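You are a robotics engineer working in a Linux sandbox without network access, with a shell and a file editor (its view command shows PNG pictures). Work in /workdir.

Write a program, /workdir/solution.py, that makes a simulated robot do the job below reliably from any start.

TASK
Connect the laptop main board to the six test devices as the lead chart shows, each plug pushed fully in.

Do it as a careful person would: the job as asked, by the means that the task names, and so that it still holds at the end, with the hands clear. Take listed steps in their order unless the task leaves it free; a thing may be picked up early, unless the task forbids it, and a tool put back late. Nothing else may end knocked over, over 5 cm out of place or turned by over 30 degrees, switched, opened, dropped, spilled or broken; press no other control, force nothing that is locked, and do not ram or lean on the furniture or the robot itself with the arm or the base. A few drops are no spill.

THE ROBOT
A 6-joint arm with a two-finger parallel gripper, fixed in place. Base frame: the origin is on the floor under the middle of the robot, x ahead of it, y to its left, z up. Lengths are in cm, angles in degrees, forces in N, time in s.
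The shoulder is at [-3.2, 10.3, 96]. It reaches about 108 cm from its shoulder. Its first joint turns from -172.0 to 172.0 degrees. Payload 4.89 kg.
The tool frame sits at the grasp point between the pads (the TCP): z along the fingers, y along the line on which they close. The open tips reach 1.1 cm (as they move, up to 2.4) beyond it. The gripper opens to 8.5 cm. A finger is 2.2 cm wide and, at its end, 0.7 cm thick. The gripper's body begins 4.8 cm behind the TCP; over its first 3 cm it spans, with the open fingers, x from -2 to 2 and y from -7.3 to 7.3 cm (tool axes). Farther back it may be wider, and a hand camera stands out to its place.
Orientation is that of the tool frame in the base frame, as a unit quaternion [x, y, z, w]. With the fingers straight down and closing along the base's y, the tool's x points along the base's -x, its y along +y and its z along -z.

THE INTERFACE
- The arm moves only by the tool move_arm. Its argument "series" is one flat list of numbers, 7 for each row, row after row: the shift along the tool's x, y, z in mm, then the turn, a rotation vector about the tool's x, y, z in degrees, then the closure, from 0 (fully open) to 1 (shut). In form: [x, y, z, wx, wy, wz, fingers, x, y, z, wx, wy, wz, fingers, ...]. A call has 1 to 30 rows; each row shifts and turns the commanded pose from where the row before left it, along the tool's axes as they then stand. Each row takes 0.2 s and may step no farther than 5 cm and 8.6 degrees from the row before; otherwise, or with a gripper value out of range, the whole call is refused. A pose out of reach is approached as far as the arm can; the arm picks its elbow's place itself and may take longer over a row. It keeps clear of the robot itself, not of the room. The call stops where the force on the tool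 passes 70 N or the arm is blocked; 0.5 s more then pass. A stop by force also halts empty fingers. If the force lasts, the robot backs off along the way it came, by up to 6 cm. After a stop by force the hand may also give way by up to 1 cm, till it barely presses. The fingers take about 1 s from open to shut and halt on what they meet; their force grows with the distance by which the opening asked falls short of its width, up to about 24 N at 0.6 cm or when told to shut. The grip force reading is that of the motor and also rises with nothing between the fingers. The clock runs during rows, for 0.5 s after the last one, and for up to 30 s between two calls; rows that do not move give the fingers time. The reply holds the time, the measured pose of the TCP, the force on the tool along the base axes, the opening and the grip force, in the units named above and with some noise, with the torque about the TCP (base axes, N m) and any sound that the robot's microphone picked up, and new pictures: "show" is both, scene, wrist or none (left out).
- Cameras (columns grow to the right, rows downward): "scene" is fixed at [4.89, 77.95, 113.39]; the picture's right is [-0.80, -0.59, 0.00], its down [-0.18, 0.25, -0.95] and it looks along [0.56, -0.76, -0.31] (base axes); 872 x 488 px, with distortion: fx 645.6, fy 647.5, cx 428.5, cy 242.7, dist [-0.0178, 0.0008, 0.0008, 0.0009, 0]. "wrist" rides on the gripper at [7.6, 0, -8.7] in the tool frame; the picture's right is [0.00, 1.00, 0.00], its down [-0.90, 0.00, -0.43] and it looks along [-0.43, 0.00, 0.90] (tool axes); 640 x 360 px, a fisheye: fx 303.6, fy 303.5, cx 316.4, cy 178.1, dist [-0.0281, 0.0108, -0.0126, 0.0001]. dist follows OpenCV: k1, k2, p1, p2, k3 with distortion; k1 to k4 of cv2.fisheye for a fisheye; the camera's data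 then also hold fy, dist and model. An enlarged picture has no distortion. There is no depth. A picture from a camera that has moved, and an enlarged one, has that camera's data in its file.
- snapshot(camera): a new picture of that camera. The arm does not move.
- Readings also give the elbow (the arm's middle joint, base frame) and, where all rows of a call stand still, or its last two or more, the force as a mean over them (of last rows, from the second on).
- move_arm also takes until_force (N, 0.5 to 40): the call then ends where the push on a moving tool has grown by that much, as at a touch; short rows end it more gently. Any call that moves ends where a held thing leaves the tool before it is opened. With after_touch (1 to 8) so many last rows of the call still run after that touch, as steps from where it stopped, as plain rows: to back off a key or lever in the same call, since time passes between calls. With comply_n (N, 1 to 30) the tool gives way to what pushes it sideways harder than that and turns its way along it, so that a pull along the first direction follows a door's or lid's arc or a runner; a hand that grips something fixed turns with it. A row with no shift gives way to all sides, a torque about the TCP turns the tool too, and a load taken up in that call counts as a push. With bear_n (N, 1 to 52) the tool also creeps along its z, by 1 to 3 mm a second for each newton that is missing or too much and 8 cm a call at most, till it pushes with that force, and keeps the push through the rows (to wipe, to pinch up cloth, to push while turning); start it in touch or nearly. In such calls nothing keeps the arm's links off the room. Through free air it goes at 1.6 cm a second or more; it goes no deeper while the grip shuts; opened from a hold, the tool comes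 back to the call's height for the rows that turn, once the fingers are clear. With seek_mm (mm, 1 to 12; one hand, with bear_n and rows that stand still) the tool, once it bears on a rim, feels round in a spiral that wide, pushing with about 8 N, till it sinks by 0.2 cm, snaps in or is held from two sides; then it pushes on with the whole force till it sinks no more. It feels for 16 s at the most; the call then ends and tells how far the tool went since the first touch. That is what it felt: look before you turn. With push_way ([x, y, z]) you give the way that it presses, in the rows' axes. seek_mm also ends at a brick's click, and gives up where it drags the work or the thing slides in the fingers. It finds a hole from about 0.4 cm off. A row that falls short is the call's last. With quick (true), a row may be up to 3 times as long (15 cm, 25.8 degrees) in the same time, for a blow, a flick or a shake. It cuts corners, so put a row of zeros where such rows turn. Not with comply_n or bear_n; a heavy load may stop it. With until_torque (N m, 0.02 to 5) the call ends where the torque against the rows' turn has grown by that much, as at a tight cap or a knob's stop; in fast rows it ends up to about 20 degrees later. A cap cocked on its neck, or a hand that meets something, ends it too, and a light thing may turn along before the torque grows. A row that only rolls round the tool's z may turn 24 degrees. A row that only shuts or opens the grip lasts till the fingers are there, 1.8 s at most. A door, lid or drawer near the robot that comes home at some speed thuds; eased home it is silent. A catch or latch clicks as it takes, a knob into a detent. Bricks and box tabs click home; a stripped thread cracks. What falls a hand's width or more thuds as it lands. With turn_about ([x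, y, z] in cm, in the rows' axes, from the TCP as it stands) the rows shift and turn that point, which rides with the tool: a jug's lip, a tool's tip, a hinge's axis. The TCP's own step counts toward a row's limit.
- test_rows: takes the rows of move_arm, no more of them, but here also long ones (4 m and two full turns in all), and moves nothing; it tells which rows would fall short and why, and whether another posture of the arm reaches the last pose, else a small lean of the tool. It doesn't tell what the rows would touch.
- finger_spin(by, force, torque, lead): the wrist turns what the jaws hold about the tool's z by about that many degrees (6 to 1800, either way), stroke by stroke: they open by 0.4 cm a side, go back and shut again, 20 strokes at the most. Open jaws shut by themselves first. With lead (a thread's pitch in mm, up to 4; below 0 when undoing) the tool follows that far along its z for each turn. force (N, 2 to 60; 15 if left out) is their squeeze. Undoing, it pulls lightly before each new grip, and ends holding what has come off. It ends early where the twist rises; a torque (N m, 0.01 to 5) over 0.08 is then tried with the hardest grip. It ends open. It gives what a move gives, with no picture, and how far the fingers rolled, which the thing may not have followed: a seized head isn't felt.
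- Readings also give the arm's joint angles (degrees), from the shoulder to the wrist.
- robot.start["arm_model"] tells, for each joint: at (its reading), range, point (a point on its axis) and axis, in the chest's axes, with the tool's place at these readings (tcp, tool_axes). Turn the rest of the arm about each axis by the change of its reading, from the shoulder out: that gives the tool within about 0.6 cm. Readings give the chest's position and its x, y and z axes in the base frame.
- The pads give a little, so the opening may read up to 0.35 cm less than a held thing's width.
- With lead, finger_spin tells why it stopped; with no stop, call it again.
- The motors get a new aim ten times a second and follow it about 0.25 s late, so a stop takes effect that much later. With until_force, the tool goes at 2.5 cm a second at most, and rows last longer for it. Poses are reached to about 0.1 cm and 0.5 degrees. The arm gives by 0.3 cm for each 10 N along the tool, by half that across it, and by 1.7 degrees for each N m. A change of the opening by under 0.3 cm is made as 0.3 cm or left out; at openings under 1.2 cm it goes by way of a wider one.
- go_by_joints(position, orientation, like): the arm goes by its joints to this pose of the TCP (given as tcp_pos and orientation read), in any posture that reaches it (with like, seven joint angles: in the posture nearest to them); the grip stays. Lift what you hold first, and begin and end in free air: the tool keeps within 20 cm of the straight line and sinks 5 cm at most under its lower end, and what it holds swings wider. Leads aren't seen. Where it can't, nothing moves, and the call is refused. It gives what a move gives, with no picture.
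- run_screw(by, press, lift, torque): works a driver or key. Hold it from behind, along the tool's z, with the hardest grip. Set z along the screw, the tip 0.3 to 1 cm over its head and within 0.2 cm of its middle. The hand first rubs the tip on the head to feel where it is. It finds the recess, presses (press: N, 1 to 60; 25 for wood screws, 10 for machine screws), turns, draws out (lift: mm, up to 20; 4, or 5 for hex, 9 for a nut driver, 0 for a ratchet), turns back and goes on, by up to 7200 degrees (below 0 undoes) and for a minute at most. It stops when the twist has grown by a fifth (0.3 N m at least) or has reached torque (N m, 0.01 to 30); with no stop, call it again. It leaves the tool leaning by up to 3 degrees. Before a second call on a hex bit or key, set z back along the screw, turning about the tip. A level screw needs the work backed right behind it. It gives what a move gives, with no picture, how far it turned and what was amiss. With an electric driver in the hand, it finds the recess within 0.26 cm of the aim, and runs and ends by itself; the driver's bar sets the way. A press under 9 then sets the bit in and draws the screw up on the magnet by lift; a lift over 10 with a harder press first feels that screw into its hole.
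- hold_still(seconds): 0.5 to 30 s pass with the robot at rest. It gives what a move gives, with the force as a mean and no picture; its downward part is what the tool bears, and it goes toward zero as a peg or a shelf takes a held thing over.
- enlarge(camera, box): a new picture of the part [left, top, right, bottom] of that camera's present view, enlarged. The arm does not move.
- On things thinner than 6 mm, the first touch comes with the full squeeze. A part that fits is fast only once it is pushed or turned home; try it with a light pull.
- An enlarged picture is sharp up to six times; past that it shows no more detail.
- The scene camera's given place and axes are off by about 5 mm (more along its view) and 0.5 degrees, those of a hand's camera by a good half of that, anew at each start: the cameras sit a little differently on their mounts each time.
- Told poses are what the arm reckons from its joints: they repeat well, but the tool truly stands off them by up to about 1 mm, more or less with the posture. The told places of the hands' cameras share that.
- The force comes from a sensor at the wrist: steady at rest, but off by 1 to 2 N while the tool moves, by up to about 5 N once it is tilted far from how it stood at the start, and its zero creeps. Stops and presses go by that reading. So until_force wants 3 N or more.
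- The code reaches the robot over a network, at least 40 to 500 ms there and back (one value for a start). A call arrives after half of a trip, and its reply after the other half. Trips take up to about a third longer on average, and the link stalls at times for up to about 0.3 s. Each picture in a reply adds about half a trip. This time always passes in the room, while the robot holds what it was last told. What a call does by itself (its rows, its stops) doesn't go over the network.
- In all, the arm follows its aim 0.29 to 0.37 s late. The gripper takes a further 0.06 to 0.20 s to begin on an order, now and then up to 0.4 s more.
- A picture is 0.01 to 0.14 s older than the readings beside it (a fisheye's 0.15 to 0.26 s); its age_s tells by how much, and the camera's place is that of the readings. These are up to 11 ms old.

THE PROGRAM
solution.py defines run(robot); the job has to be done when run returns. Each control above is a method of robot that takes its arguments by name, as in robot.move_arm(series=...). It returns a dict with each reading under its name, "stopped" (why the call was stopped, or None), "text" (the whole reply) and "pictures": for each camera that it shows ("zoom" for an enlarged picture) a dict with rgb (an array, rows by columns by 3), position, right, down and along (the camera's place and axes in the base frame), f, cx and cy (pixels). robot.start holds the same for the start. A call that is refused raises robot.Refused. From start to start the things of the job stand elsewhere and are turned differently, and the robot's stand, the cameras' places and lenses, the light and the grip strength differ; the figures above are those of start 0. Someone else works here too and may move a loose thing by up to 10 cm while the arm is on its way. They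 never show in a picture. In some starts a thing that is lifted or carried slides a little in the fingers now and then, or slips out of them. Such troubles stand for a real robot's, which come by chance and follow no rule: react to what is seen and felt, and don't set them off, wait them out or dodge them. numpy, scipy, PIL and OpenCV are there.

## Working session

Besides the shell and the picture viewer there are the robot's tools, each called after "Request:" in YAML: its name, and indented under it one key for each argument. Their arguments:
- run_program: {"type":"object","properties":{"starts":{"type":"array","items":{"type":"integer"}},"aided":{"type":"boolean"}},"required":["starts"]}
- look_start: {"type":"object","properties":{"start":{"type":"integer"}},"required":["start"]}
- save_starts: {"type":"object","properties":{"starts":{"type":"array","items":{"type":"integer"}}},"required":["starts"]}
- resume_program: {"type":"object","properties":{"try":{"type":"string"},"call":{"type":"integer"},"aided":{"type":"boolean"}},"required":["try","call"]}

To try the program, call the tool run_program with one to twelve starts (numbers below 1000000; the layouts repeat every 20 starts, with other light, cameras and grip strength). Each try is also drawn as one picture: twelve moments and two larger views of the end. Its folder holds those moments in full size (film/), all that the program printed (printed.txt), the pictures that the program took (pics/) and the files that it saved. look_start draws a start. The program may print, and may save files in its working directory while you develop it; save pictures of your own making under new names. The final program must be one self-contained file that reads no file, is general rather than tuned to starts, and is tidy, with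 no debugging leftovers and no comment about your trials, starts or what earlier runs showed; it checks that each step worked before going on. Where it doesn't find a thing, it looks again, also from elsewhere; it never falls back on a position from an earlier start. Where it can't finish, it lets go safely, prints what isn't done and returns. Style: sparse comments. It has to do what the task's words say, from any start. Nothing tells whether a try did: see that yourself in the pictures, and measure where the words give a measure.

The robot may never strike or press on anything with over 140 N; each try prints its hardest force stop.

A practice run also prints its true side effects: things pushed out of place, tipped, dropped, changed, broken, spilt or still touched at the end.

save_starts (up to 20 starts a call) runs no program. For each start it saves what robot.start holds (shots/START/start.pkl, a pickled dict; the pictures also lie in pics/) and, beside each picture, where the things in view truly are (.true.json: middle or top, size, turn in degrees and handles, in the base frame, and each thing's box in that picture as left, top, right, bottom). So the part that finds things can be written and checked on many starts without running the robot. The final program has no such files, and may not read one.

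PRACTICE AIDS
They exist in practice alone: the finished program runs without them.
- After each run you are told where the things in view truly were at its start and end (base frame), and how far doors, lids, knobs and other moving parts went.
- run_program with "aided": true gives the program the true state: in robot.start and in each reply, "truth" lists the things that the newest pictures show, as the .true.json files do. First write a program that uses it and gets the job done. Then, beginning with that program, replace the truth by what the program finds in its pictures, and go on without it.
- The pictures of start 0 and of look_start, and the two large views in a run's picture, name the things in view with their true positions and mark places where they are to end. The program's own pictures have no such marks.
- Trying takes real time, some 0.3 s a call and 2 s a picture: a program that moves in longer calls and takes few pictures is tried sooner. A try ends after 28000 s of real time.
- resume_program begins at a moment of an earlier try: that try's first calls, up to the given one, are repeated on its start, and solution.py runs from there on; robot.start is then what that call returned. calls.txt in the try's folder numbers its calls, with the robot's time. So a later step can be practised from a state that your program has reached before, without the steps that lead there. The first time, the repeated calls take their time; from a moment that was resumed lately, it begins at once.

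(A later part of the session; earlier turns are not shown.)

View /workdir/v/a.png

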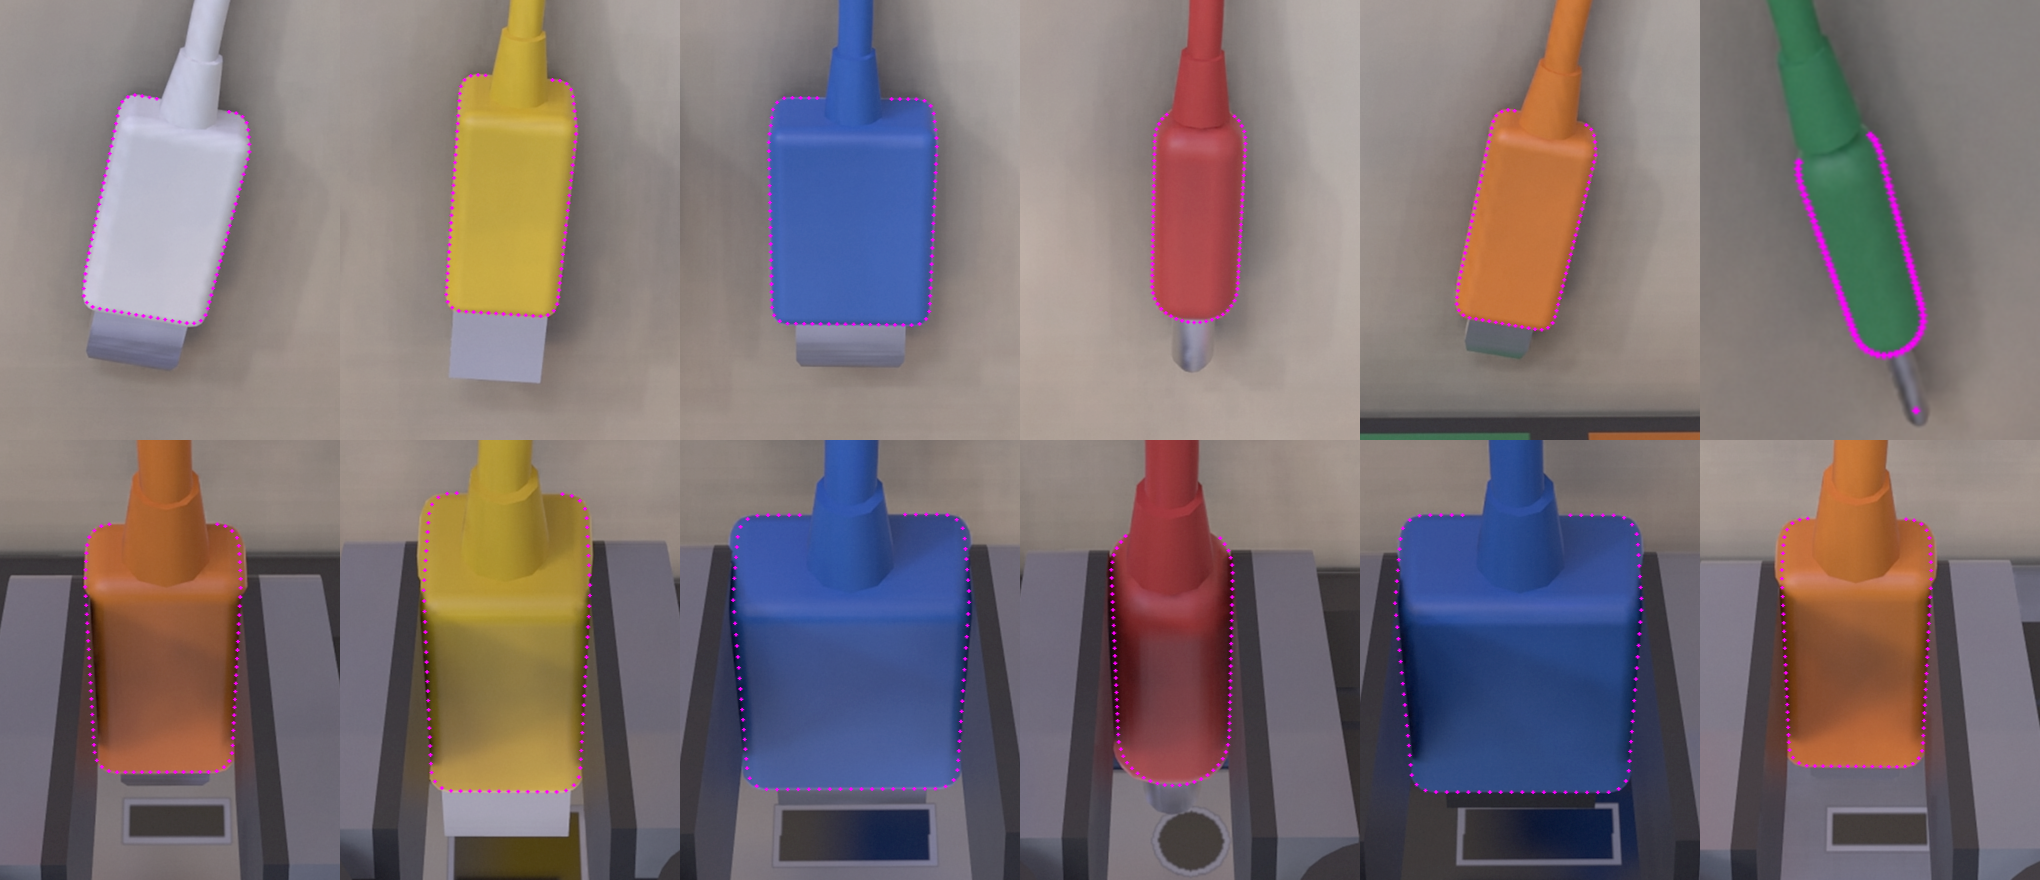

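```bash
cd /workdir; ls; ls dev runs v | head -120; cat dev/p1_vision.py
```

```text
dev
pics
runs
shots
solution.py
start0
v
dev:
base.py
dbg.py
lib.py
mont.py
p1_vision.py
p2_find.py
truth.py

runs:
002_start0
003_start0
004_start0
005_start13
005_start15
005_start16
005_start17
005_start19
005_start2
005_start5
005_start9
006_start0
007_start0
008_start0

v:
a.png
b.png
m0.png
m12.png
m16.png
m4.png
m8.png
"""Connect the laptop main board to the six test devices as the lead chart shows."""
from dataclasses import dataclass

import cv2
import numpy as np
from scipy.spatial.transform import Rotation

UP = np.array([0.0, 0.0, 1.0])


@dataclass(frozen=True)
class Lead:
    """One row of the lead chart, with the sizes (cm) of its plugs and sockets."""
    colour: str
    port: str
    device: str
    hue: float
    width: float
    height: float
    nose: float
    round: bool
    hole: tuple


CHART = [
    Lead('red', 'POWER', 'BENCH SUPPLY', -2, 1.1, 1.1, 0.95, True, (0.67, 0.67)),
    Lead('blue', 'VIDEO', 'TEST MONITOR', 224, 2.0, 1.1, 0.9, False, (1.54, 0.57)),
    Lead('yellow', 'NETWORK', 'NETWORK HUB', 51, 1.4, 1.3, 1.3, False, (1.32, 0.92)),
    Lead('white', 'USB', 'DISK DOCK', None, 1.6, 0.9, 0.9, False, (1.34, 0.57)),
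    Lead('orange', 'TYPE C', 'LOAD TESTER', 24, 1.3, 0.8, 0.65, False, (0.97, 0.37)),
    Lead('green', 'AUDIO', 'TEST SPEAKER', 148, 0.9, 0.9, 1.4, True, (0.47, 0.47)),
]
BODY, BOOT, CABLE = 2.8, 0.8, 0.4
PORT_PITCH, PORT_HEIGHT = 3.63, 3.65
# Colour bar under a socket: width, height, distance below the socket.
BOARD_BAR, DEVICE_BAR = (2.83, 0.65, 2.8), (4.6, 0.62, 2.14)
BENCH_GUESS = 74.0


# ---------------------------------------------------------------- geometry

def turn(yaw=0.0, pitch=0.0, roll=0.0):
    """Axes of a thing whose x points ahead; a positive pitch raises its x."""
    return Rotation.from_euler('ZYX', [yaw, -pitch, roll], degrees=True).as_matrix()


def angles(R):
    yaw, pitch, roll = Rotation.from_matrix(R).as_euler('ZYX', degrees=True)
    return yaw, -pitch, roll


def between(A, B):
    return np.degrees(Rotation.from_matrix(A.T @ B).magnitude())


def hand(R, lean):
    """Tool axes that straddle a thing with axes R, the fingers leaning ahead."""
    return R @ turn(pitch=lean) @ np.diag([-1.0, 1.0, -1.0])


@dataclass
class Pose:
    p: np.ndarray
    R: np.ndarray

    def __call__(self, local):
        return self.p + np.asarray(local) @ self.R.T

    def local(self, world):
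        return (np.asarray(world) - self.p) @ self.R

    def __mul__(self, other):
        return Pose(self(other.p), self.R @ other.R)

    def inverse(self):
        return Pose(-self.p @ self.R, self.R.T)

    def nudged(self, step):
        return Pose(self(step[:3]), self.R @ Rotation.from_rotvec(step[3:], degrees=True).as_matrix())


# ---------------------------------------------------------------- pictures

class View:
    """A picture with its camera; colours are scaled so that the bench is grey."""

    def __init__(self, picture, mount=(0, 0, 0), balance=(1, 1, 1)):
        self.data = picture
        self.axes = np.array([picture['right'], picture['down'], picture['along']], float)
        self.origin = np.array(picture['position'], float) + np.asarray(mount) @ self.axes
        self.rgb = picture['rgb'].astype(np.float32) / np.float32(balance)

    def project(self, points):
        c = self.data
        x, y, z = np.moveaxis((np.asarray(points, float) - self.origin) @ self.axes.T, -1, 0)
        if c.get('model') == 'fisheye':
            r = np.hypot(x, y) + 1e-9
            t = np.arctan2(r, z)
            scale = t * np.polyval([*c['dist'][3::-1], 1], t * t) / r
            scale = np.where(t < 1.02, scale, 1e3)
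        else:
            scale = 1 / np.maximum(z, 1e-3)
        return np.stack([c['cx'] + c['f'] * x * scale, c['cy'] + c.get('fy', c['f']) * y * scale], -1)

    def inside(self, uv, margin=2):
        h, w = self.rgb.shape[:2]
        return (uv > margin).all(-1) & (uv < [w - 1 - margin, h - 1 - margin]).all(-1)

    def sample(self, image, points):
        return pick(image, self.project(points))


def pick(image, uv):
    grid = np.ascontiguousarray(uv, np.float32).reshape(-1, uv.shape[-2], 2)
    out = cv2.remap(image, grid, None, cv2.INTER_LINEAR, borderMode=cv2.BORDER_CONSTANT)
    return out.reshape(uv.shape[:-1] + image.shape[2:])


def blur(image, sigma):
    return cv2.GaussianBlur(image, (0, 0), sigma)


def ramp(x, low, high):
    return np.clip((x - low) / (high - low), 0, 1).astype(np.float32)


def grid(first, second):
    return np.stack(np.meshgrid(first, second, indexing='ij'), -1)


def chroma(rgb):
    r, g, b = np.moveaxis(rgb, -1, 0)
    return r - (g + b) / 2, 0.866 * (g - b)


def ink(rgb, lead):
    """How strongly each pixel shows the lead's colour; nearly linear across an edge."""
    a, b = chroma(rgb)
    if lead.hue is None:
        return (rgb[..., 2] - np.maximum(np.hypot(a, b) - 0.3 * rgb.max(-1), 0)).astype(np.float32)
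    c, s = np.cos(np.radians(lead.hue)), np.sin(np.radians(lead.hue))
    strict = 1.8 if lead.hue < 90 else 0.7
    return np.maximum(a * c + b * s - strict * np.abs(b * c - a * s), 0).astype(np.float32)


def likeness(rgb, lead, ground=1.0):
    """0 to 1 for each pixel: is it the lead's colour? ground is the brightness around."""
    top = rgb.max(-1)
    a, b = chroma(rgb)
    saturation = np.hypot(a, b) / (top + 0.1)
    if lead.hue is None:
        return ramp(rgb[..., 2] / ground, 1.15, 1.4) * ramp(saturation, 0.42, 0.32)
    off = np.abs((np.degrees(np.arctan2(b, a)) - lead.hue + 180) % 360 - 180)
    spread = 13 if lead.hue < 90 else 28
    return ramp(saturation, 0.25, 0.45) * ramp(off, 1.2 * spread, 0.8 * spread)


def find_edges(field, uv, normals, reach):
    """Offsets along the normals to where the field falls most steeply, and by how much."""
    steps = np.linspace(-reach - 1, reach + 1, 2 * int(reach) + 3)
    line = uv[:, None] + steps[:, None] * normals[:, None]
    side = normals[:, None, ::-1] * [1, -1]
    profile = sum(pick(field, line + k * side) for k in (-2, 0, 2)) / 3
    fall = profile[:, :-2] - profile[:, 2:]
    near = np.exp(-0.5 * (steps[1:-1] / reach) ** 2)
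    k = np.clip(np.argmax(fall * near, 1), 1, fall.shape[1] - 2)
    a, b, c = (fall[np.arange(len(k)), k + j] for j in (-1, 0, 1))
    shift = np.clip(0.5 * (a - c) / np.minimum(a - 2 * b + c, -1e-6), -1, 1)
    return steps[k + 1] + shift * (steps[1] - steps[0]), b


def fit_outline(view, outline, start, sigma, reaches, prior=None):
    """Move a pose until its outline lies on the picture's edges.

    outline(pose) gives parts (field, local points, outward normals in the picture);
    sigma is how far (cm, degrees) the pose may be from the prior.
    Returns the pose and the share of the outline that found its edge."""
    pose, prior = start, prior or start
    stiffness = 1 / np.square(sigma)
    for reach in reaches:
        points, normals, offsets, trust = [], [], [], []
        for field, local, normal in outline(pose):
            uv = view.project(pose(local))
            offset, fall = find_edges(blur(field, max(1.0, reach / 10)), uv, normal, reach)
            strong = ramp(fall / max(np.percentile(fall, 70), 1e-3), 0.1, 0.35) * (fall > 0.004)
            points.append(local), normals.append(normal), offsets.append(offset)
            trust.append(strong * view.inside(uv))
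        points, normals, offsets, trust = map(np.concatenate, (points, normals, offsets, trust))
        uv = view.project(pose(points))
        J = np.stack([((view.project(pose.nudged(step)(points)) - uv) * normals).sum(1) / 0.01
                      for step in 0.01 * np.eye(6)], 1)
        drift = np.r_[pose.local(prior.p), Rotation.from_matrix(pose.R.T @ prior.R).as_rotvec(degrees=True)]
        step = np.zeros(6)
        noise = max(0.8, reach / 5)
        for scale in noise * np.array([5, 3, 2, 1.5, 1.5, 1.5]):
            weight = trust / (1 + ((offsets - J @ step) / scale) ** 2) ** 2 * 25 / (len(trust) * noise ** 2)
            step = np.linalg.solve((J.T * weight) @ J + np.diag(stiffness),
                                   (J.T * weight) @ offsets + stiffness * drift)
        pose = pose.nudged(step)
    return pose, float(np.mean(trust * (np.abs(offsets - J @ step) < 2.0)))


def polyline(view, pose, corners, spacing):
    """Points along straight pieces, with the normals to their left in the picture."""
    corners = np.asarray(corners, float)
    points, normals = [], []
    for a, b in zip(corners[:-1], corners[1:]):
        n = max(1, int(np.linalg.norm(b - a) / spacing))
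        points.append(a + (np.arange(n)[:, None] + 0.5) / n * (b - a))
        du, dv = np.diff(view.project(pose([a, b])), axis=0)[0]
        normals.append(np.tile([dv, -du], (n, 1)) / max(np.hypot(du, dv), 1e-9))
    return np.concatenate(points), np.concatenate(normals)


def outward(view, pose, points, normals, centre):
    away = view.project(pose(points)) - view.project(pose(centre))
    return normals * np.sign((away * normals).sum(1))[:, None]
```

```bash
cd /workdir; cat dev/p2_find.py; cat dev/dbg.py dev/truth.py dev/mont.py
```

```text
# ---------------------------------------------------------------- the hand camera's mount

def pad_outline(view, tool, half):
    """Edges of the open finger pads, as (1 if brighter inside else -1, points, normals)."""
    tip, parts = 1.1, []
    for sign, a, b, inner in [
            (-1, (-1.1, 0, -1.0), (-1.1, 0, -2.2), (0, 0.3, -2)),
            (-1, (0.6, 0, 0), (-0.6, 0, 0), (0, 0.3, -2)),
            (-1, (1.0, 0.1, -0.14), (1.0, 0.55, -0.14), (1.1, 0.3, -2)),
            (-1, (1.1, 0.65, -0.7), (1.1, 0.65, -1.2), (1.1, 0.3, -1)),
            (1, (1.1, 0.65, -2.0), (1.1, 0.65, -3.6), (1.1, 0.3, -2.5)),
            (1, (1.1, 0.218, -0.8), (1.1, 0.218, -3.6), (1.1, 0.5, -2)),
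            (1, (1.1, 0.27, -3.75), (1.1, 0.6, -3.75), (1.1, 0.4, -2))]:
        for side in (-1, 1):
            a_, b_, inner_ = (np.array([a, b, inner]) + [0, half, tip]) * [1, side, 1]
            points, normals = polyline(view, tool, [a_, b_], np.linalg.norm(a_ - b_) / 6.5)
            parts.append((sign, points, outward(view, tool, points, normals, inner_)))
    return parts


def find_mount(view, tool, width):
    """How far the camera sits from its told place (camera axes), from the open fingers."""
    light = np.log(view.rgb.mean(-1) + 0.12)
    parts = pad_outline(view, tool, width / 2)
    points = tool(np.concatenate([p for _, p, _ in parts]))
    normals = np.concatenate([n * sign for sign, _, n in parts])
    across, deep = np.arange(-1, 1.01, 0.07), np.arange(-1.4, 1.41, 0.14)
    shifts = np.stack(np.meshgrid(across, across, deep), -1).reshape(-1, 3) @ view.axes
    uv = view.project(points + shifts[:, None])
    soft = blur(light, 2.5)
    fall = pick(soft, uv - 3 * normals) - pick(soft, uv + 3 * normals)
    start = Pose(tool.p + shifts[np.argmax(np.tanh(fall / 0.2).mean(1))], tool.R)
    pose, share = fit_outline(view, lambda _: [(sign * light, p, n) for sign, p, n in parts],
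                              start, [1, 1, 1, 0.01, 0.01, 0.01], (6, 4, 3))
    return view.axes @ (tool.p - pose.p), share


# ---------------------------------------------------------------- the board and the devices

def board_offset(lead):
    return (2.5 - CHART.index(lead)) * PORT_PITCH


def find_board(view, bench):
    """The middle of the board's front edge on the bench, by its row of six colour bars."""
    cell, best = 0.2, (0, None)
    fields = [likeness(blur(view.rgb, 0.7), lead, 0.55) for lead in CHART]
    dark = ramp(view.rgb.max(-1), 0.62, 0.42)
    centre = np.array([75.0, 12.0, bench + PORT_HEIGHT - BOARD_BAR[2]])
    cells = grid(np.arange(-40, 40, cell), np.arange(-60, 60, cell))
    for yaw in np.arange(-24, 25, 2):
        R = turn(yaw)
        uv = view.project(centre + cells @ R[:, :2].T)
        shade = pick(dark, uv)
        score = 0
        for lead, field in zip(CHART, fields):
            bar = cv2.blur(pick(field, uv), (13, 1))
            gaps = np.roll(shade, 9, 1) + np.roll(shade, -9, 1)
            score = score + np.roll(bar * (0.2 + 0.4 * gaps), -round(board_offset(lead) / cell), 1) / 6
        score = blur(score, 1.0)
        k = np.unravel_index(np.argmax(score), score.shape)
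        if score[k] > best[0]:
            p = centre + R[:, :2] @ cells[k]
            best = (float(score[k]), Pose(np.array([p[0], p[1], bench]), R))
    return best


def find_bar(view, row, lead, bar, along):
    """Best place of a colour bar in the row's front plane, within the span 'along'."""
    cell = 0.1
    level = PORT_HEIGHT - bar[2]
    pad = bar[0] / 2 + 0.6
    cells = grid(np.arange(level - 1.8, level + 1.8, cell), np.arange(along[0] - pad, along[1] + pad, cell))
    points = row(np.stack([0 * cells[..., 0], cells[..., 1], cells[..., 0]], -1))
    image = view.sample(likeness(blur(view.rgb, 0.8), lead, 0.5), points)
    w, h = round(bar[0] / cell), round(bar[1] / cell)
    shape = np.full((h + 8, w + 8), -1.0, np.float32)
    shape[1:-1, 1:-1] = -0.5
    shape[4:-4, 4:-4] = 1
    shape = np.where(shape > 0, 1 / (w * h), shape / -shape[shape < 0].sum()).astype(np.float32)
    score = cv2.matchTemplate(image, shape, cv2.TM_CCORR)
    i, j = np.unravel_index(np.argmax(score), score.shape)
    z, y = cells[i, j] + cell * np.array([h + 7, w + 7]) / 2
    return float(score[i, j]), Pose(row([0, y, z + bar[2]]), row.R)


def fit_socket(view, start, lead, bar):
    """A socket's pose (x into it), from its colour bar and the edge of its hole."""
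    def box(w, h, z):
        return [[0, w / 2, z + h / 2], [0, -w / 2, z + h / 2], [0, -w / 2, z - h / 2],
                [0, w / 2, z - h / 2], [0, w / 2, z + h / 2]]

    def part(field, corners, centre, spacing, pose):
        points, normals = polyline(view, pose, corners, spacing)
        return field, points, outward(view, pose, points, normals, centre)

    colour, dark = ink(blur(view.rgb, 0.7), lead), -view.rgb.mean(-1)
    arc = np.linspace(0, 2 * np.pi, 25)
    ring = np.stack([0 * arc, np.cos(arc), np.sin(arc)], 1) * lead.hole[0] / 2
    hole = ring if lead.round else box(*lead.hole, 0)

    def bar_only(pose):
        corners, centre = box(bar[0], bar[1], -bar[2]), [0, 0, -bar[2]]
        return [part(colour, corners[k:k + 2], centre, (0.2, 0.06)[k % 2], pose) for k in range(4)]

    def both(pose):
        return bar_only(pose) + [part(dark, hole, [0, 0, 0], 0.08, pose)]

    sigma = [0.7, 0.7, 0.7, 0.3, 0.05, 0.3]
    pose, _ = fit_outline(view, bar_only, start, sigma, (20, 12, 6))
    return fit_outline(view, both, pose, sigma, (7, 4, 3), start)


# ---------------------------------------------------------------- plugs

def body_points(lead):
    if lead.round:
        r = 0.3
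        bend, arc = np.linspace(0, np.pi / 2, 6), np.linspace(0, 2 * np.pi, 36, endpoint=False)
        return np.array([[end * (BODY / 2 - r + r * np.sin(b)), rho * np.cos(a), rho * np.sin(a)]
                         for end in (-1, 1) for b in bend for a in arc
                         for rho in [lead.width / 2 - r + r * np.cos(b)]])
    r = 0.2
    arc = np.linspace(0, np.pi / 2, 6)
    octant = np.array([[np.sin(b), np.cos(b) * np.cos(a), np.cos(b) * np.sin(a)] for a in arc for b in arc])
    corner = np.array([BODY, lead.width, lead.height]) / 2 - r + r * octant
    return np.concatenate([corner * [x, y, z] for x in (-1, 1) for y in (-1, 1) for z in (-1, 1)])


def plug_outline(view, pose, points):
    """The body's silhouette, less the stretch where the boot leaves it."""
    uv = view.project(pose(points))
    hull = cv2.convexHull(uv.astype(np.float32), returnPoints=False)[:, 0]
    hull = np.r_[hull, hull[0]]
    sides = np.diff(uv[hull], axis=0)
    ends = np.r_[0, np.cumsum(np.hypot(*sides.T))]
    at = (np.arange(90) + 0.5) / 90 * ends[-1]
    k = np.searchsorted(ends, at) - 1
    share = ((at - ends[k]) / (ends[k + 1] - ends[k]))[:, None]
    local = points[hull[k]] * (1 - share) + points[hull[k + 1]] * share
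    normals = sides[k][:, ::-1] * [1, -1] / np.hypot(*sides[k].T)[:, None]
    normals = outward(view, pose, local, normals, [0, 0, 0])
    boot = [[x, rho * np.cos(a), rho * np.sin(a)] for x, rho in ((-BODY / 2, 0.4), (-BODY / 2 - 2, 0.33))
            for a in np.linspace(0, 2 * np.pi, 12)]
    boot = cv2.convexHull(view.project(pose(boot)).astype(np.float32))
    clear = [cv2.pointPolygonTest(boot, tuple(p), False) < 0 for p in view.project(pose(local))]
    return local[clear], normals[clear]


def fit_plug(view, start, lead, sigma, reaches=(22, 16, 10, 6, 4, 3), prior=None):
    """A plug's pose: the middle of its body, x towards its nose."""
    colour, points = ink(blur(view.rgb, 1.0), lead), body_points(lead)
    return fit_outline(view, lambda pose: [(colour, *plug_outline(view, pose, points))],
                       start, sigma, reaches, prior)


class Plan:
    """A view redrawn from above on a level plane, in the axes of a frame."""
    CELL = 0.1

    def __init__(self, view, frame, xs, ys):
        self.view, self.frame, self.corner = view, frame, np.array([xs[0], ys[0]])
        self.cells = grid(np.arange(*xs, self.CELL), np.arange(*ys, self.CELL))
        uv = view.project(frame(np.dstack([self.cells, 0 * self.cells[..., 0]])))
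        self.seen = view.inside(uv)
        self.rgb = blur(pick(blur(view.rgb, 0.8), uv), 0.6)
        blue = np.where(self.seen, self.rgb[..., 2], 1)
        ground = cv2.medianBlur(np.clip(blue * 100, 0, 255).astype(np.uint8), 61) / np.float32(100)
        self.ground = np.maximum(ground, 0.75)
        self.maps = {lead: likeness(self.rgb, lead, self.ground) for lead in CHART}

    def at(self, image, xy):
        return pick(image, ((xy - self.corner) / self.CELL)[..., ::-1])

    def match(self, lead, places, yaws):
        half = lead.width / 2
        along = np.linspace(-1.15, 1.15, 7)
        flank = np.linspace(0.29, half - 0.1, 2)
        groups = [grid(along, flank), grid(along, -flank), grid(along, [0]),
                  grid(np.linspace(-3.2, -1.7, 5), [0]),
                  grid(np.linspace(-1.2, 1.2, 5), [-half - 0.35, half + 0.35]),
                  grid([-2.0], [-half - 0.1, -0.6, 0.6, half + 0.1]),
                  grid([1.85, 2.9, 3.3], [-0.15, 0.15])]
        groups = [g.reshape(-1, 2) for g in groups]
        turned = np.array([np.concatenate(groups) @ turn(yaw)[:2, :2].T for yaw in yaws])
        values = self.at(self.maps[lead], places[:, None, None] + turned)
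        left, right, core, tail, sides, back, front = (
            v.mean(-1) for v in np.split(values, np.cumsum([len(g) for g in groups])[:-1], -1))
        score = (0.55 * np.minimum(left, right) + 0.2 * core + 0.25 * tail
                 - 0.4 * sides - 0.2 * back - 0.3 * front)
        i, j = np.unravel_index(np.argmax(score), score.shape)
        return float(score[i, j]), places[i], yaws[j]

    def plugs(self, lead):
        """(score, pose) of whatever looks like this lead's plug, best first."""
        blobs, found = blur(self.maps[lead], 3.5), []
        wide, near = np.arange(-1.4, 1.5, 0.2), np.arange(-0.2, 0.21, 0.05)
        for _ in range(8):
            k = np.unravel_index(np.argmax(blobs), blobs.shape)
            if blobs[k] < 0.45:
                break
            blobs[np.linalg.norm(self.cells - self.cells[k], axis=-1) < 1.6] = 0
            _, xy, yaw = self.match(lead, self.cells[k] + grid(wide, wide).reshape(-1, 2), np.arange(-180, 180, 10))
            score, xy, yaw = self.match(lead, xy + grid(near, near).reshape(-1, 2), yaw + np.arange(-10, 11, 2))
            found.append((score, self.frame * Pose(np.r_[xy, 0], turn(yaw))))
        return distinct([f for f in found if f[0] > 0.45])


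def distinct(found, gap=1.3):
    kept = []
    for score, pose in sorted(found, key=lambda f: -f[0]):
        if all(np.any(np.abs(other.local(pose.p)[:2]) > [2.5, gap]) for _, other in kept):
            kept.append((score, pose))
    return kept
def overlay(view, pose, parts, name=None):
    im = np.ascontiguousarray((255*(view.data['rgb'][..., ::-1]/255.)**.75).astype(np.uint8))
    for pts in parts:
        for u, v in view.project(pose(pts)):
            if abs(u)<5000 and abs(v)<5000: cv2.circle(im, (int(round(u*16)), int(round(v*16))), 20, (255, 0, 255), -1, cv2.LINE_AA, 4)
    if name: cv2.imwrite(name, im)
    return im
import json
def plugs(i):
    th={}
    for c in ('scene','wrist'):
        for t in json.load(open(f'/workdir/shots/{i%20}/pics/000_{c}.true.json'))['things']:
            if 'plug' in t['name']: th[(t['name'],tuple(t['centre']))]=t
    return [(t['name'].split()[0],t['centre'],t['yaw']+90,t['size']) for t in th.values()]
import sys,cv2,numpy as np
def mont(files,out,cols=3,size=None):
    ims=[cv2.imread(f) if isinstance(f,str) else f for f in files]
    if size: ims=[cv2.resize(i,(size,int(i.shape[0]*size/i.shape[1])),interpolation=cv2.INTER_AREA) for i in ims]
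    h=max(i.shape[0] for i in ims); w=max(i.shape[1] for i in ims)
    rows=(len(ims)+cols-1)//cols
    M=np.zeros((rows*h,cols*w,3),np.uint8)
    for k,i in enumerate(ims):
        M[k//cols*h:k//cols*h+i.shape[0],k%cols*w:k%cols*w+i.shape[1]]=i
    cv2.imwrite(out,M)
if __name__=='__main__':
    mont(sys.argv[4:],sys.argv[1],int(sys.argv[2]),int(sys.argv[3]) or None)
```

```bash
cd /workdir; cat dev/base.py; echo ------; cat solution.py | tail -80
```

```text
import numpy as np, cv2, pickle, time
from scipy.spatial.transform import Rotation as Rot
np.set_printoptions(precision=2, suppress=True, linewidth=160)
DOWN = np.diag([-1., 1., -1.])
def tool(yaw=0, pitch=0):
    return (Rot.from_euler('z', yaw, degrees=True) * Rot.from_euler('y', -pitch, degrees=True)).as_matrix() @ DOWN
class Arm:
    def __init__(s, robot):
        s.r = robot; s.last = robot.start; s.g = 0.0; s.n = 0; s.log=[]
    @property
    def p(s): return np.array(s.last['tcp_pos'], float)
    @property
    def R(s): return Rot.from_quat(s.last['orientation']).as_matrix()
    def rows(s, p, R, step=4.0, turn=7.0, g=None):
        p0, R0 = s.p, s.R
        w = Rot.from_matrix(R0.T @ R).as_rotvec()
        n = int(max(1, np.ceil(np.linalg.norm(p - p0) / step), np.ceil(np.degrees(np.linalg.norm(w)) / turn)))
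        out = []
        for i in range(n):
            Ri = R0 @ Rot.from_rotvec(w * i / n).as_matrix()
            out.append([*(Ri.T @ (p - p0) * 10 / n), *np.degrees(w / n), s.g if g is None else g])
        return out
    def send(s, rows, **k):
        s.last = s.r.move_arm(series=[float(x) for r in rows for x in r], **k)
        return s.last
    def go(s, p, R=None, step=4.0, turn=7.0, g=None, **k):
        if g is not None: s.g = g
        rows = s.rows(np.array(p, float), s.R if R is None else R, step, turn)
        for i in range(0, len(rows), 30):
            s.send(rows[i:i+30], **k)
        return s.last
    def grip(s, g, n=3):
        s.g = g
        return s.send([[0,0,0,0,0,0,g]]*n)
    def shot(s, name, box=None, cam='wrist'):
        r = s.r.snapshot(camera=cam) if box is None else s.r.enlarge(camera=cam, box=[float(b) for b in box])
        pic = dict(r['pictures'][cam if box is None else 'zoom'])
        pic['tcp'] = s.p; pic['R'] = s.R; pic['box']=box
        pickle.dump(pic, open(f'{name}.pkl', 'wb'))
        cv2.imwrite(f'{name}.png', pic['rgb'][..., ::-1])
        return pic
def project(pic, P):
    d = np.asarray(P, float) - pic['position']
    x, y, z = d @ pic['right'], d @ pic['down'], d @ pic['along']
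    if pic.get('model') == 'fisheye':
        r = np.hypot(x, y) + 1e-12; t = np.arctan2(r, z); k = pic['dist']
        s = t * (1 + k[0]*t**2 + k[1]*t**4 + k[2]*t**6 + k[3]*t**8) / r
        u, v = x * s, y * s
    else:
        u, v = x / z, y / z
        if pic.get('model') == 'radial':
            k = pic['dist']; r2 = u*u + v*v; s = 1 + k[0]*r2 + k[1]*r2**2 + k[4]*r2**3
            u, v = u*s + 2*k[2]*u*v + k[3]*(r2+2*u*u), v*s + k[2]*(r2+2*v*v) + 2*k[3]*u*v
    return np.stack([pic['cx'] + pic['f'] * u, pic['cy'] + pic.get('fy', pic['f']) * v], -1)
def rectify(pic, origin, eu, ev, nu, nv):
    U, V = np.meshgrid(np.arange(nu), np.arange(nv))
    P = np.asarray(origin) + U[..., None] * np.asarray(eu) + V[..., None] * np.asarray(ev)
    m = project(pic, P).astype(np.float32)
    return cv2.remap(pic['rgb'], m[..., 0], m[..., 1], cv2.INTER_LINEAR)
def ray(pic, uv):
    uv=np.asarray(uv,float)
    d = (uv[...,0:1]-pic['cx'])/pic['f']*pic['right'] + (uv[...,1:2]-pic['cy'])/pic['f']*pic['down'] + pic['along']
    return d/np.linalg.norm(d,axis=-1,keepdims=True)
def tri(pics, uvs):
    A=np.zeros((3,3)); b=np.zeros(3)
    for p,uv in zip(pics,uvs):
        d=ray(p,uv); M=np.eye(3)-np.outer(d,d); A+=M; b+=M@p['position']
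    return np.linalg.solve(A,b)
def zoom_at(a, name, P, half=53):
    pic = a.wrist()
    u, v = project(pic, P)
    u=np.clip(u,half,640-half); v=np.clip(v,half,360-half)
    return a.shot(name, [u-half, v-half, u+half, v+half])
def wrist(s):
    w = dict(s.r.start['pictures']['wrist']); R=s.R
    w['position'] = s.p + R @ [7.6,0,-8.7]; w['right']=R@[0,1,0]; w['down']=R@[-.9022,0,-.4312]; w['along']=R@[-.4312,0,.9022]
    return w
Arm.wrist=wrist
def load(f): return pickle.load(open(f,'rb'))
def st(a, tag=''):
    r=a.last
    print(tag, 't',r['time_s'],'p',r['tcp_pos'],'rv',np.degrees(Rot.from_matrix(a.R@DOWN.T).as_rotvec()),'F',r['force'],'T',r['torque'],'w',r['width'],r['finger_force'],'stop',r['stopped'], [l for l in r['text'].split('\n') if not l.startswith(('time_s','tcp_pos','orientation','force:','torque','width','finger_force','joint','elbow','chest'))])
class Arm2(Arm):
    """tracks the commanded pose"""
    def __init__(s, robot):
        super().__init__(robot); s.cp=s.p; s.cR=s.R
    def go(s, p, R=None, step=4.0, turn=7.0, g=None, hold=0, **k):
        if g is not None: s.g=g
        p=np.array(p,float); R=s.cR if R is None else R
        p0,R0=s.cp,s.cR
        w = Rot.from_matrix(R0.T @ R).as_rotvec()
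        n = int(max(1, np.ceil(np.linalg.norm(p - p0) / step), np.ceil(np.degrees(np.linalg.norm(w)) / turn)))
        rows=[[*((R0 @ Rot.from_rotvec(w * i / n).as_matrix()).T @ (p - p0) * 10 / n), *np.degrees(w / n), s.g] for i in range(n)]+[[0]*6+[s.g]]*hold
        s.send(rows,**k); s.cp,s.cR=p,R
        if s.last['stopped']: s.cp,s.cR=s.p,s.R
        return s.last
class Arm3(Arm2):
    def sync(s):
        if np.linalg.norm(s.p-s.cp)>.15: s.cp=s.p
        if Rot.from_matrix(s.R@s.cR.T).magnitude()>np.radians(.8): s.cR=s.R
    def fine(s,p,R,tol=.04):
        s.sync(); s.go(p,R,step=1)
        for i in range(5):
            e=p-s.p
            if np.abs(e[1:]).max()<tol and abs(e[0])<.08: break
            s.go(s.cp+.7*e,R)
        s.bias=s.cp-p
        return i
def heard(a): return [l for l in a.last['text'].split('\n') if not l.startswith(('time_s','tcp_pos','orientation','force:','torque','width','finger_force','joint','elbow','chest','mean'))]
------
    for p,uv in zip(pics,uvs):
        d=ray(p,uv); M=np.eye(3)-np.outer(d,d); A+=M; b+=M@p['position']
    return np.linalg.solve(A,b)
def zoom_at(a, name, P, half=53):
    pic = a.wrist()
    u, v = project(pic, P)
    u=np.clip(u,half,640-half); v=np.clip(v,half,360-half)
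    return a.shot(name, [u-half, v-half, u+half, v+half])
def wrist(s):
    w = dict(s.r.start['pictures']['wrist']); R=s.R
    w['position'] = s.p + R @ [7.6,0,-8.7]; w['right']=R@[0,1,0]; w['down']=R@[-.9022,0,-.4312]; w['along']=R@[-.4312,0,.9022]
    return w
Arm.wrist=wrist
def load(f): return pickle.load(open(f,'rb'))
def st(a, tag=''):
    r=a.last
    print(tag, 't',r['time_s'],'p',r['tcp_pos'],'rv',np.degrees(Rot.from_matrix(a.R@DOWN.T).as_rotvec()),'F',r['force'],'T',r['torque'],'w',r['width'],r['finger_force'],'stop',r['stopped'], [l for l in r['text'].split('\n') if not l.startswith(('time_s','tcp_pos','orientation','force:','torque','width','finger_force','joint','elbow','chest'))])
class Arm2(Arm):
    """tracks the commanded pose"""
    def __init__(s, robot):
        super().__init__(robot); s.cp=s.p; s.cR=s.R
    def go(s, p, R=None, step=4.0, turn=7.0, g=None, hold=0, **k):
        if g is not None: s.g=g
        p=np.array(p,float); R=s.cR if R is None else R
        p0,R0=s.cp,s.cR
        w = Rot.from_matrix(R0.T @ R).as_rotvec()
        n = int(max(1, np.ceil(np.linalg.norm(p - p0) / step), np.ceil(np.degrees(np.linalg.norm(w)) / turn)))
        rows=[[*((R0 @ Rot.from_rotvec(w * i / n).as_matrix()).T @ (p - p0) * 10 / n), *np.degrees(w / n), s.g] for i in range(n)]+[[0]*6+[s.g]]*hold
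        s.send(rows,**k); s.cp,s.cR=p,R
        if s.last['stopped']: s.cp,s.cR=s.p,s.R
        return s.last
class Arm3(Arm2):
    def sync(s):
        if np.linalg.norm(s.p-s.cp)>.15: s.cp=s.p
        if Rot.from_matrix(s.R@s.cR.T).magnitude()>np.radians(.8): s.cR=s.R
    def fine(s,p,R,tol=.04):
        s.sync(); s.go(p,R,step=1)
        for i in range(5):
            e=p-s.p
            if np.abs(e[1:]).max()<tol and abs(e[0])<.08: break
            s.go(s.cp+.7*e,R)
        s.bias=s.cp-p
        return i
def heard(a): return [l for l in a.last['text'].split('\n') if not l.startswith(('time_s','tcp_pos','orientation','force:','torque','width','finger_force','joint','elbow','chest','mean'))]
def run(robot):
    a = Arm3(robot)
    a.go([55, 8, 90], tool(0, 20))
    for name,c,yaw,w,h,nose,py,mode in [('ora',[65.6+.15,-.5-.05],-11,1.3,.8,.62,1.63,0),('yel',[62.1-.2,9.5],-4,1.4,1.3,1.3,8.9,0),('blu',[62.2-.05,13.1],-1,2,1.1,.9,12.52,0),('red',[62.2-.1,18.6],-2,1.1,1.1,1.0,16.15,0),
        ('blu2',[62.55,33.4],-1,2,1.1,.9,32.82,1),('yel2',[64.3,42],-4,1.4,1.3,1.3,41.5,1),('ora2',[61.75,-20.43],-11,1.3,.8,.62,-18.65,1)]:
        R=tool(yaw,20); a.g=1-(w+1)/8.5
        tip=np.array([c[0]-.1,c[1],74.48])
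        a.sync(); a.go(tip-R[:,2]*2.4+[0,0,8],R)
        a.sync(); a.go(tip-R[:,2]*2.4+[0,0,1.5],R)
        a.sync(); a.go(tip-R[:,2]*2.4,R,step=.5)
        a.grip(1,1); st(a,'grip')
        zoom_at(a,name+'_grip',tip,60)
        off=a.R.T@(np.array([*c,74+h/2])-a.p)
        a.go(a.cp+[-1.5,0,3.3],R,step=1)
        R=tool(0,20)
        def at(x,dy=0,dz=0): return np.array([x-1.4-nose,py+dy,77.68+dz])-R@off
        a.go(at(68.),R,step=1)
        zoom_at(a,name+'_near',a.p+R@off,60)
        if mode==0:
            for dy,dz in [(.2,0),(.12,0),(-.12,0),(-.2,0),(0,.25),(0,.15),(0,-.15),(0,-.25)]:
                n=a.fine(at(68.8,dy,dz),R); p0=a.p-at(69)
                a.go(at(69.35,dy,dz)+a.bias,R,step=.2,hold=2); print(name,n,p0,'to',a.p-at(69),a.last['force'],heard(a))
                a.go(at(68.7,dy,dz),R,step=1)
            a.fine(at(68.8),R)
            for x in np.arange(69.1,71.5,.15):
                a.go(at(x)+a.bias,R,hold=2); print(name,round(x,2),a.p-at(69),a.last['force'],heard(a))
                if abs(a.last['force'][0])>22: break
        else:
            a.fine(at(68.8,.2,-.15),R); t=a.last['time_s']
            a.send([[0]*6+[1]]*2,bear_n=22,seek_mm=4,push_way=list(R.T@[1,0,0])); print(name,a.last['time_s']-t,a.p-at(69),a.last['force'],a.last['stopped'],heard(a))
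        zoom_at(a,name+'_in',a.p+R@off,60)
        a.grip(1-(w+1)/8.5); st(a,'open')
        a.cp=a.p
        a.go(a.cp+[-1,0,3],R); print(a.p-a.cp)
        zoom_at(a,name+'_after',[68,py,77.7],60)
        a.go(a.cp+[-1,0,4],R)
```

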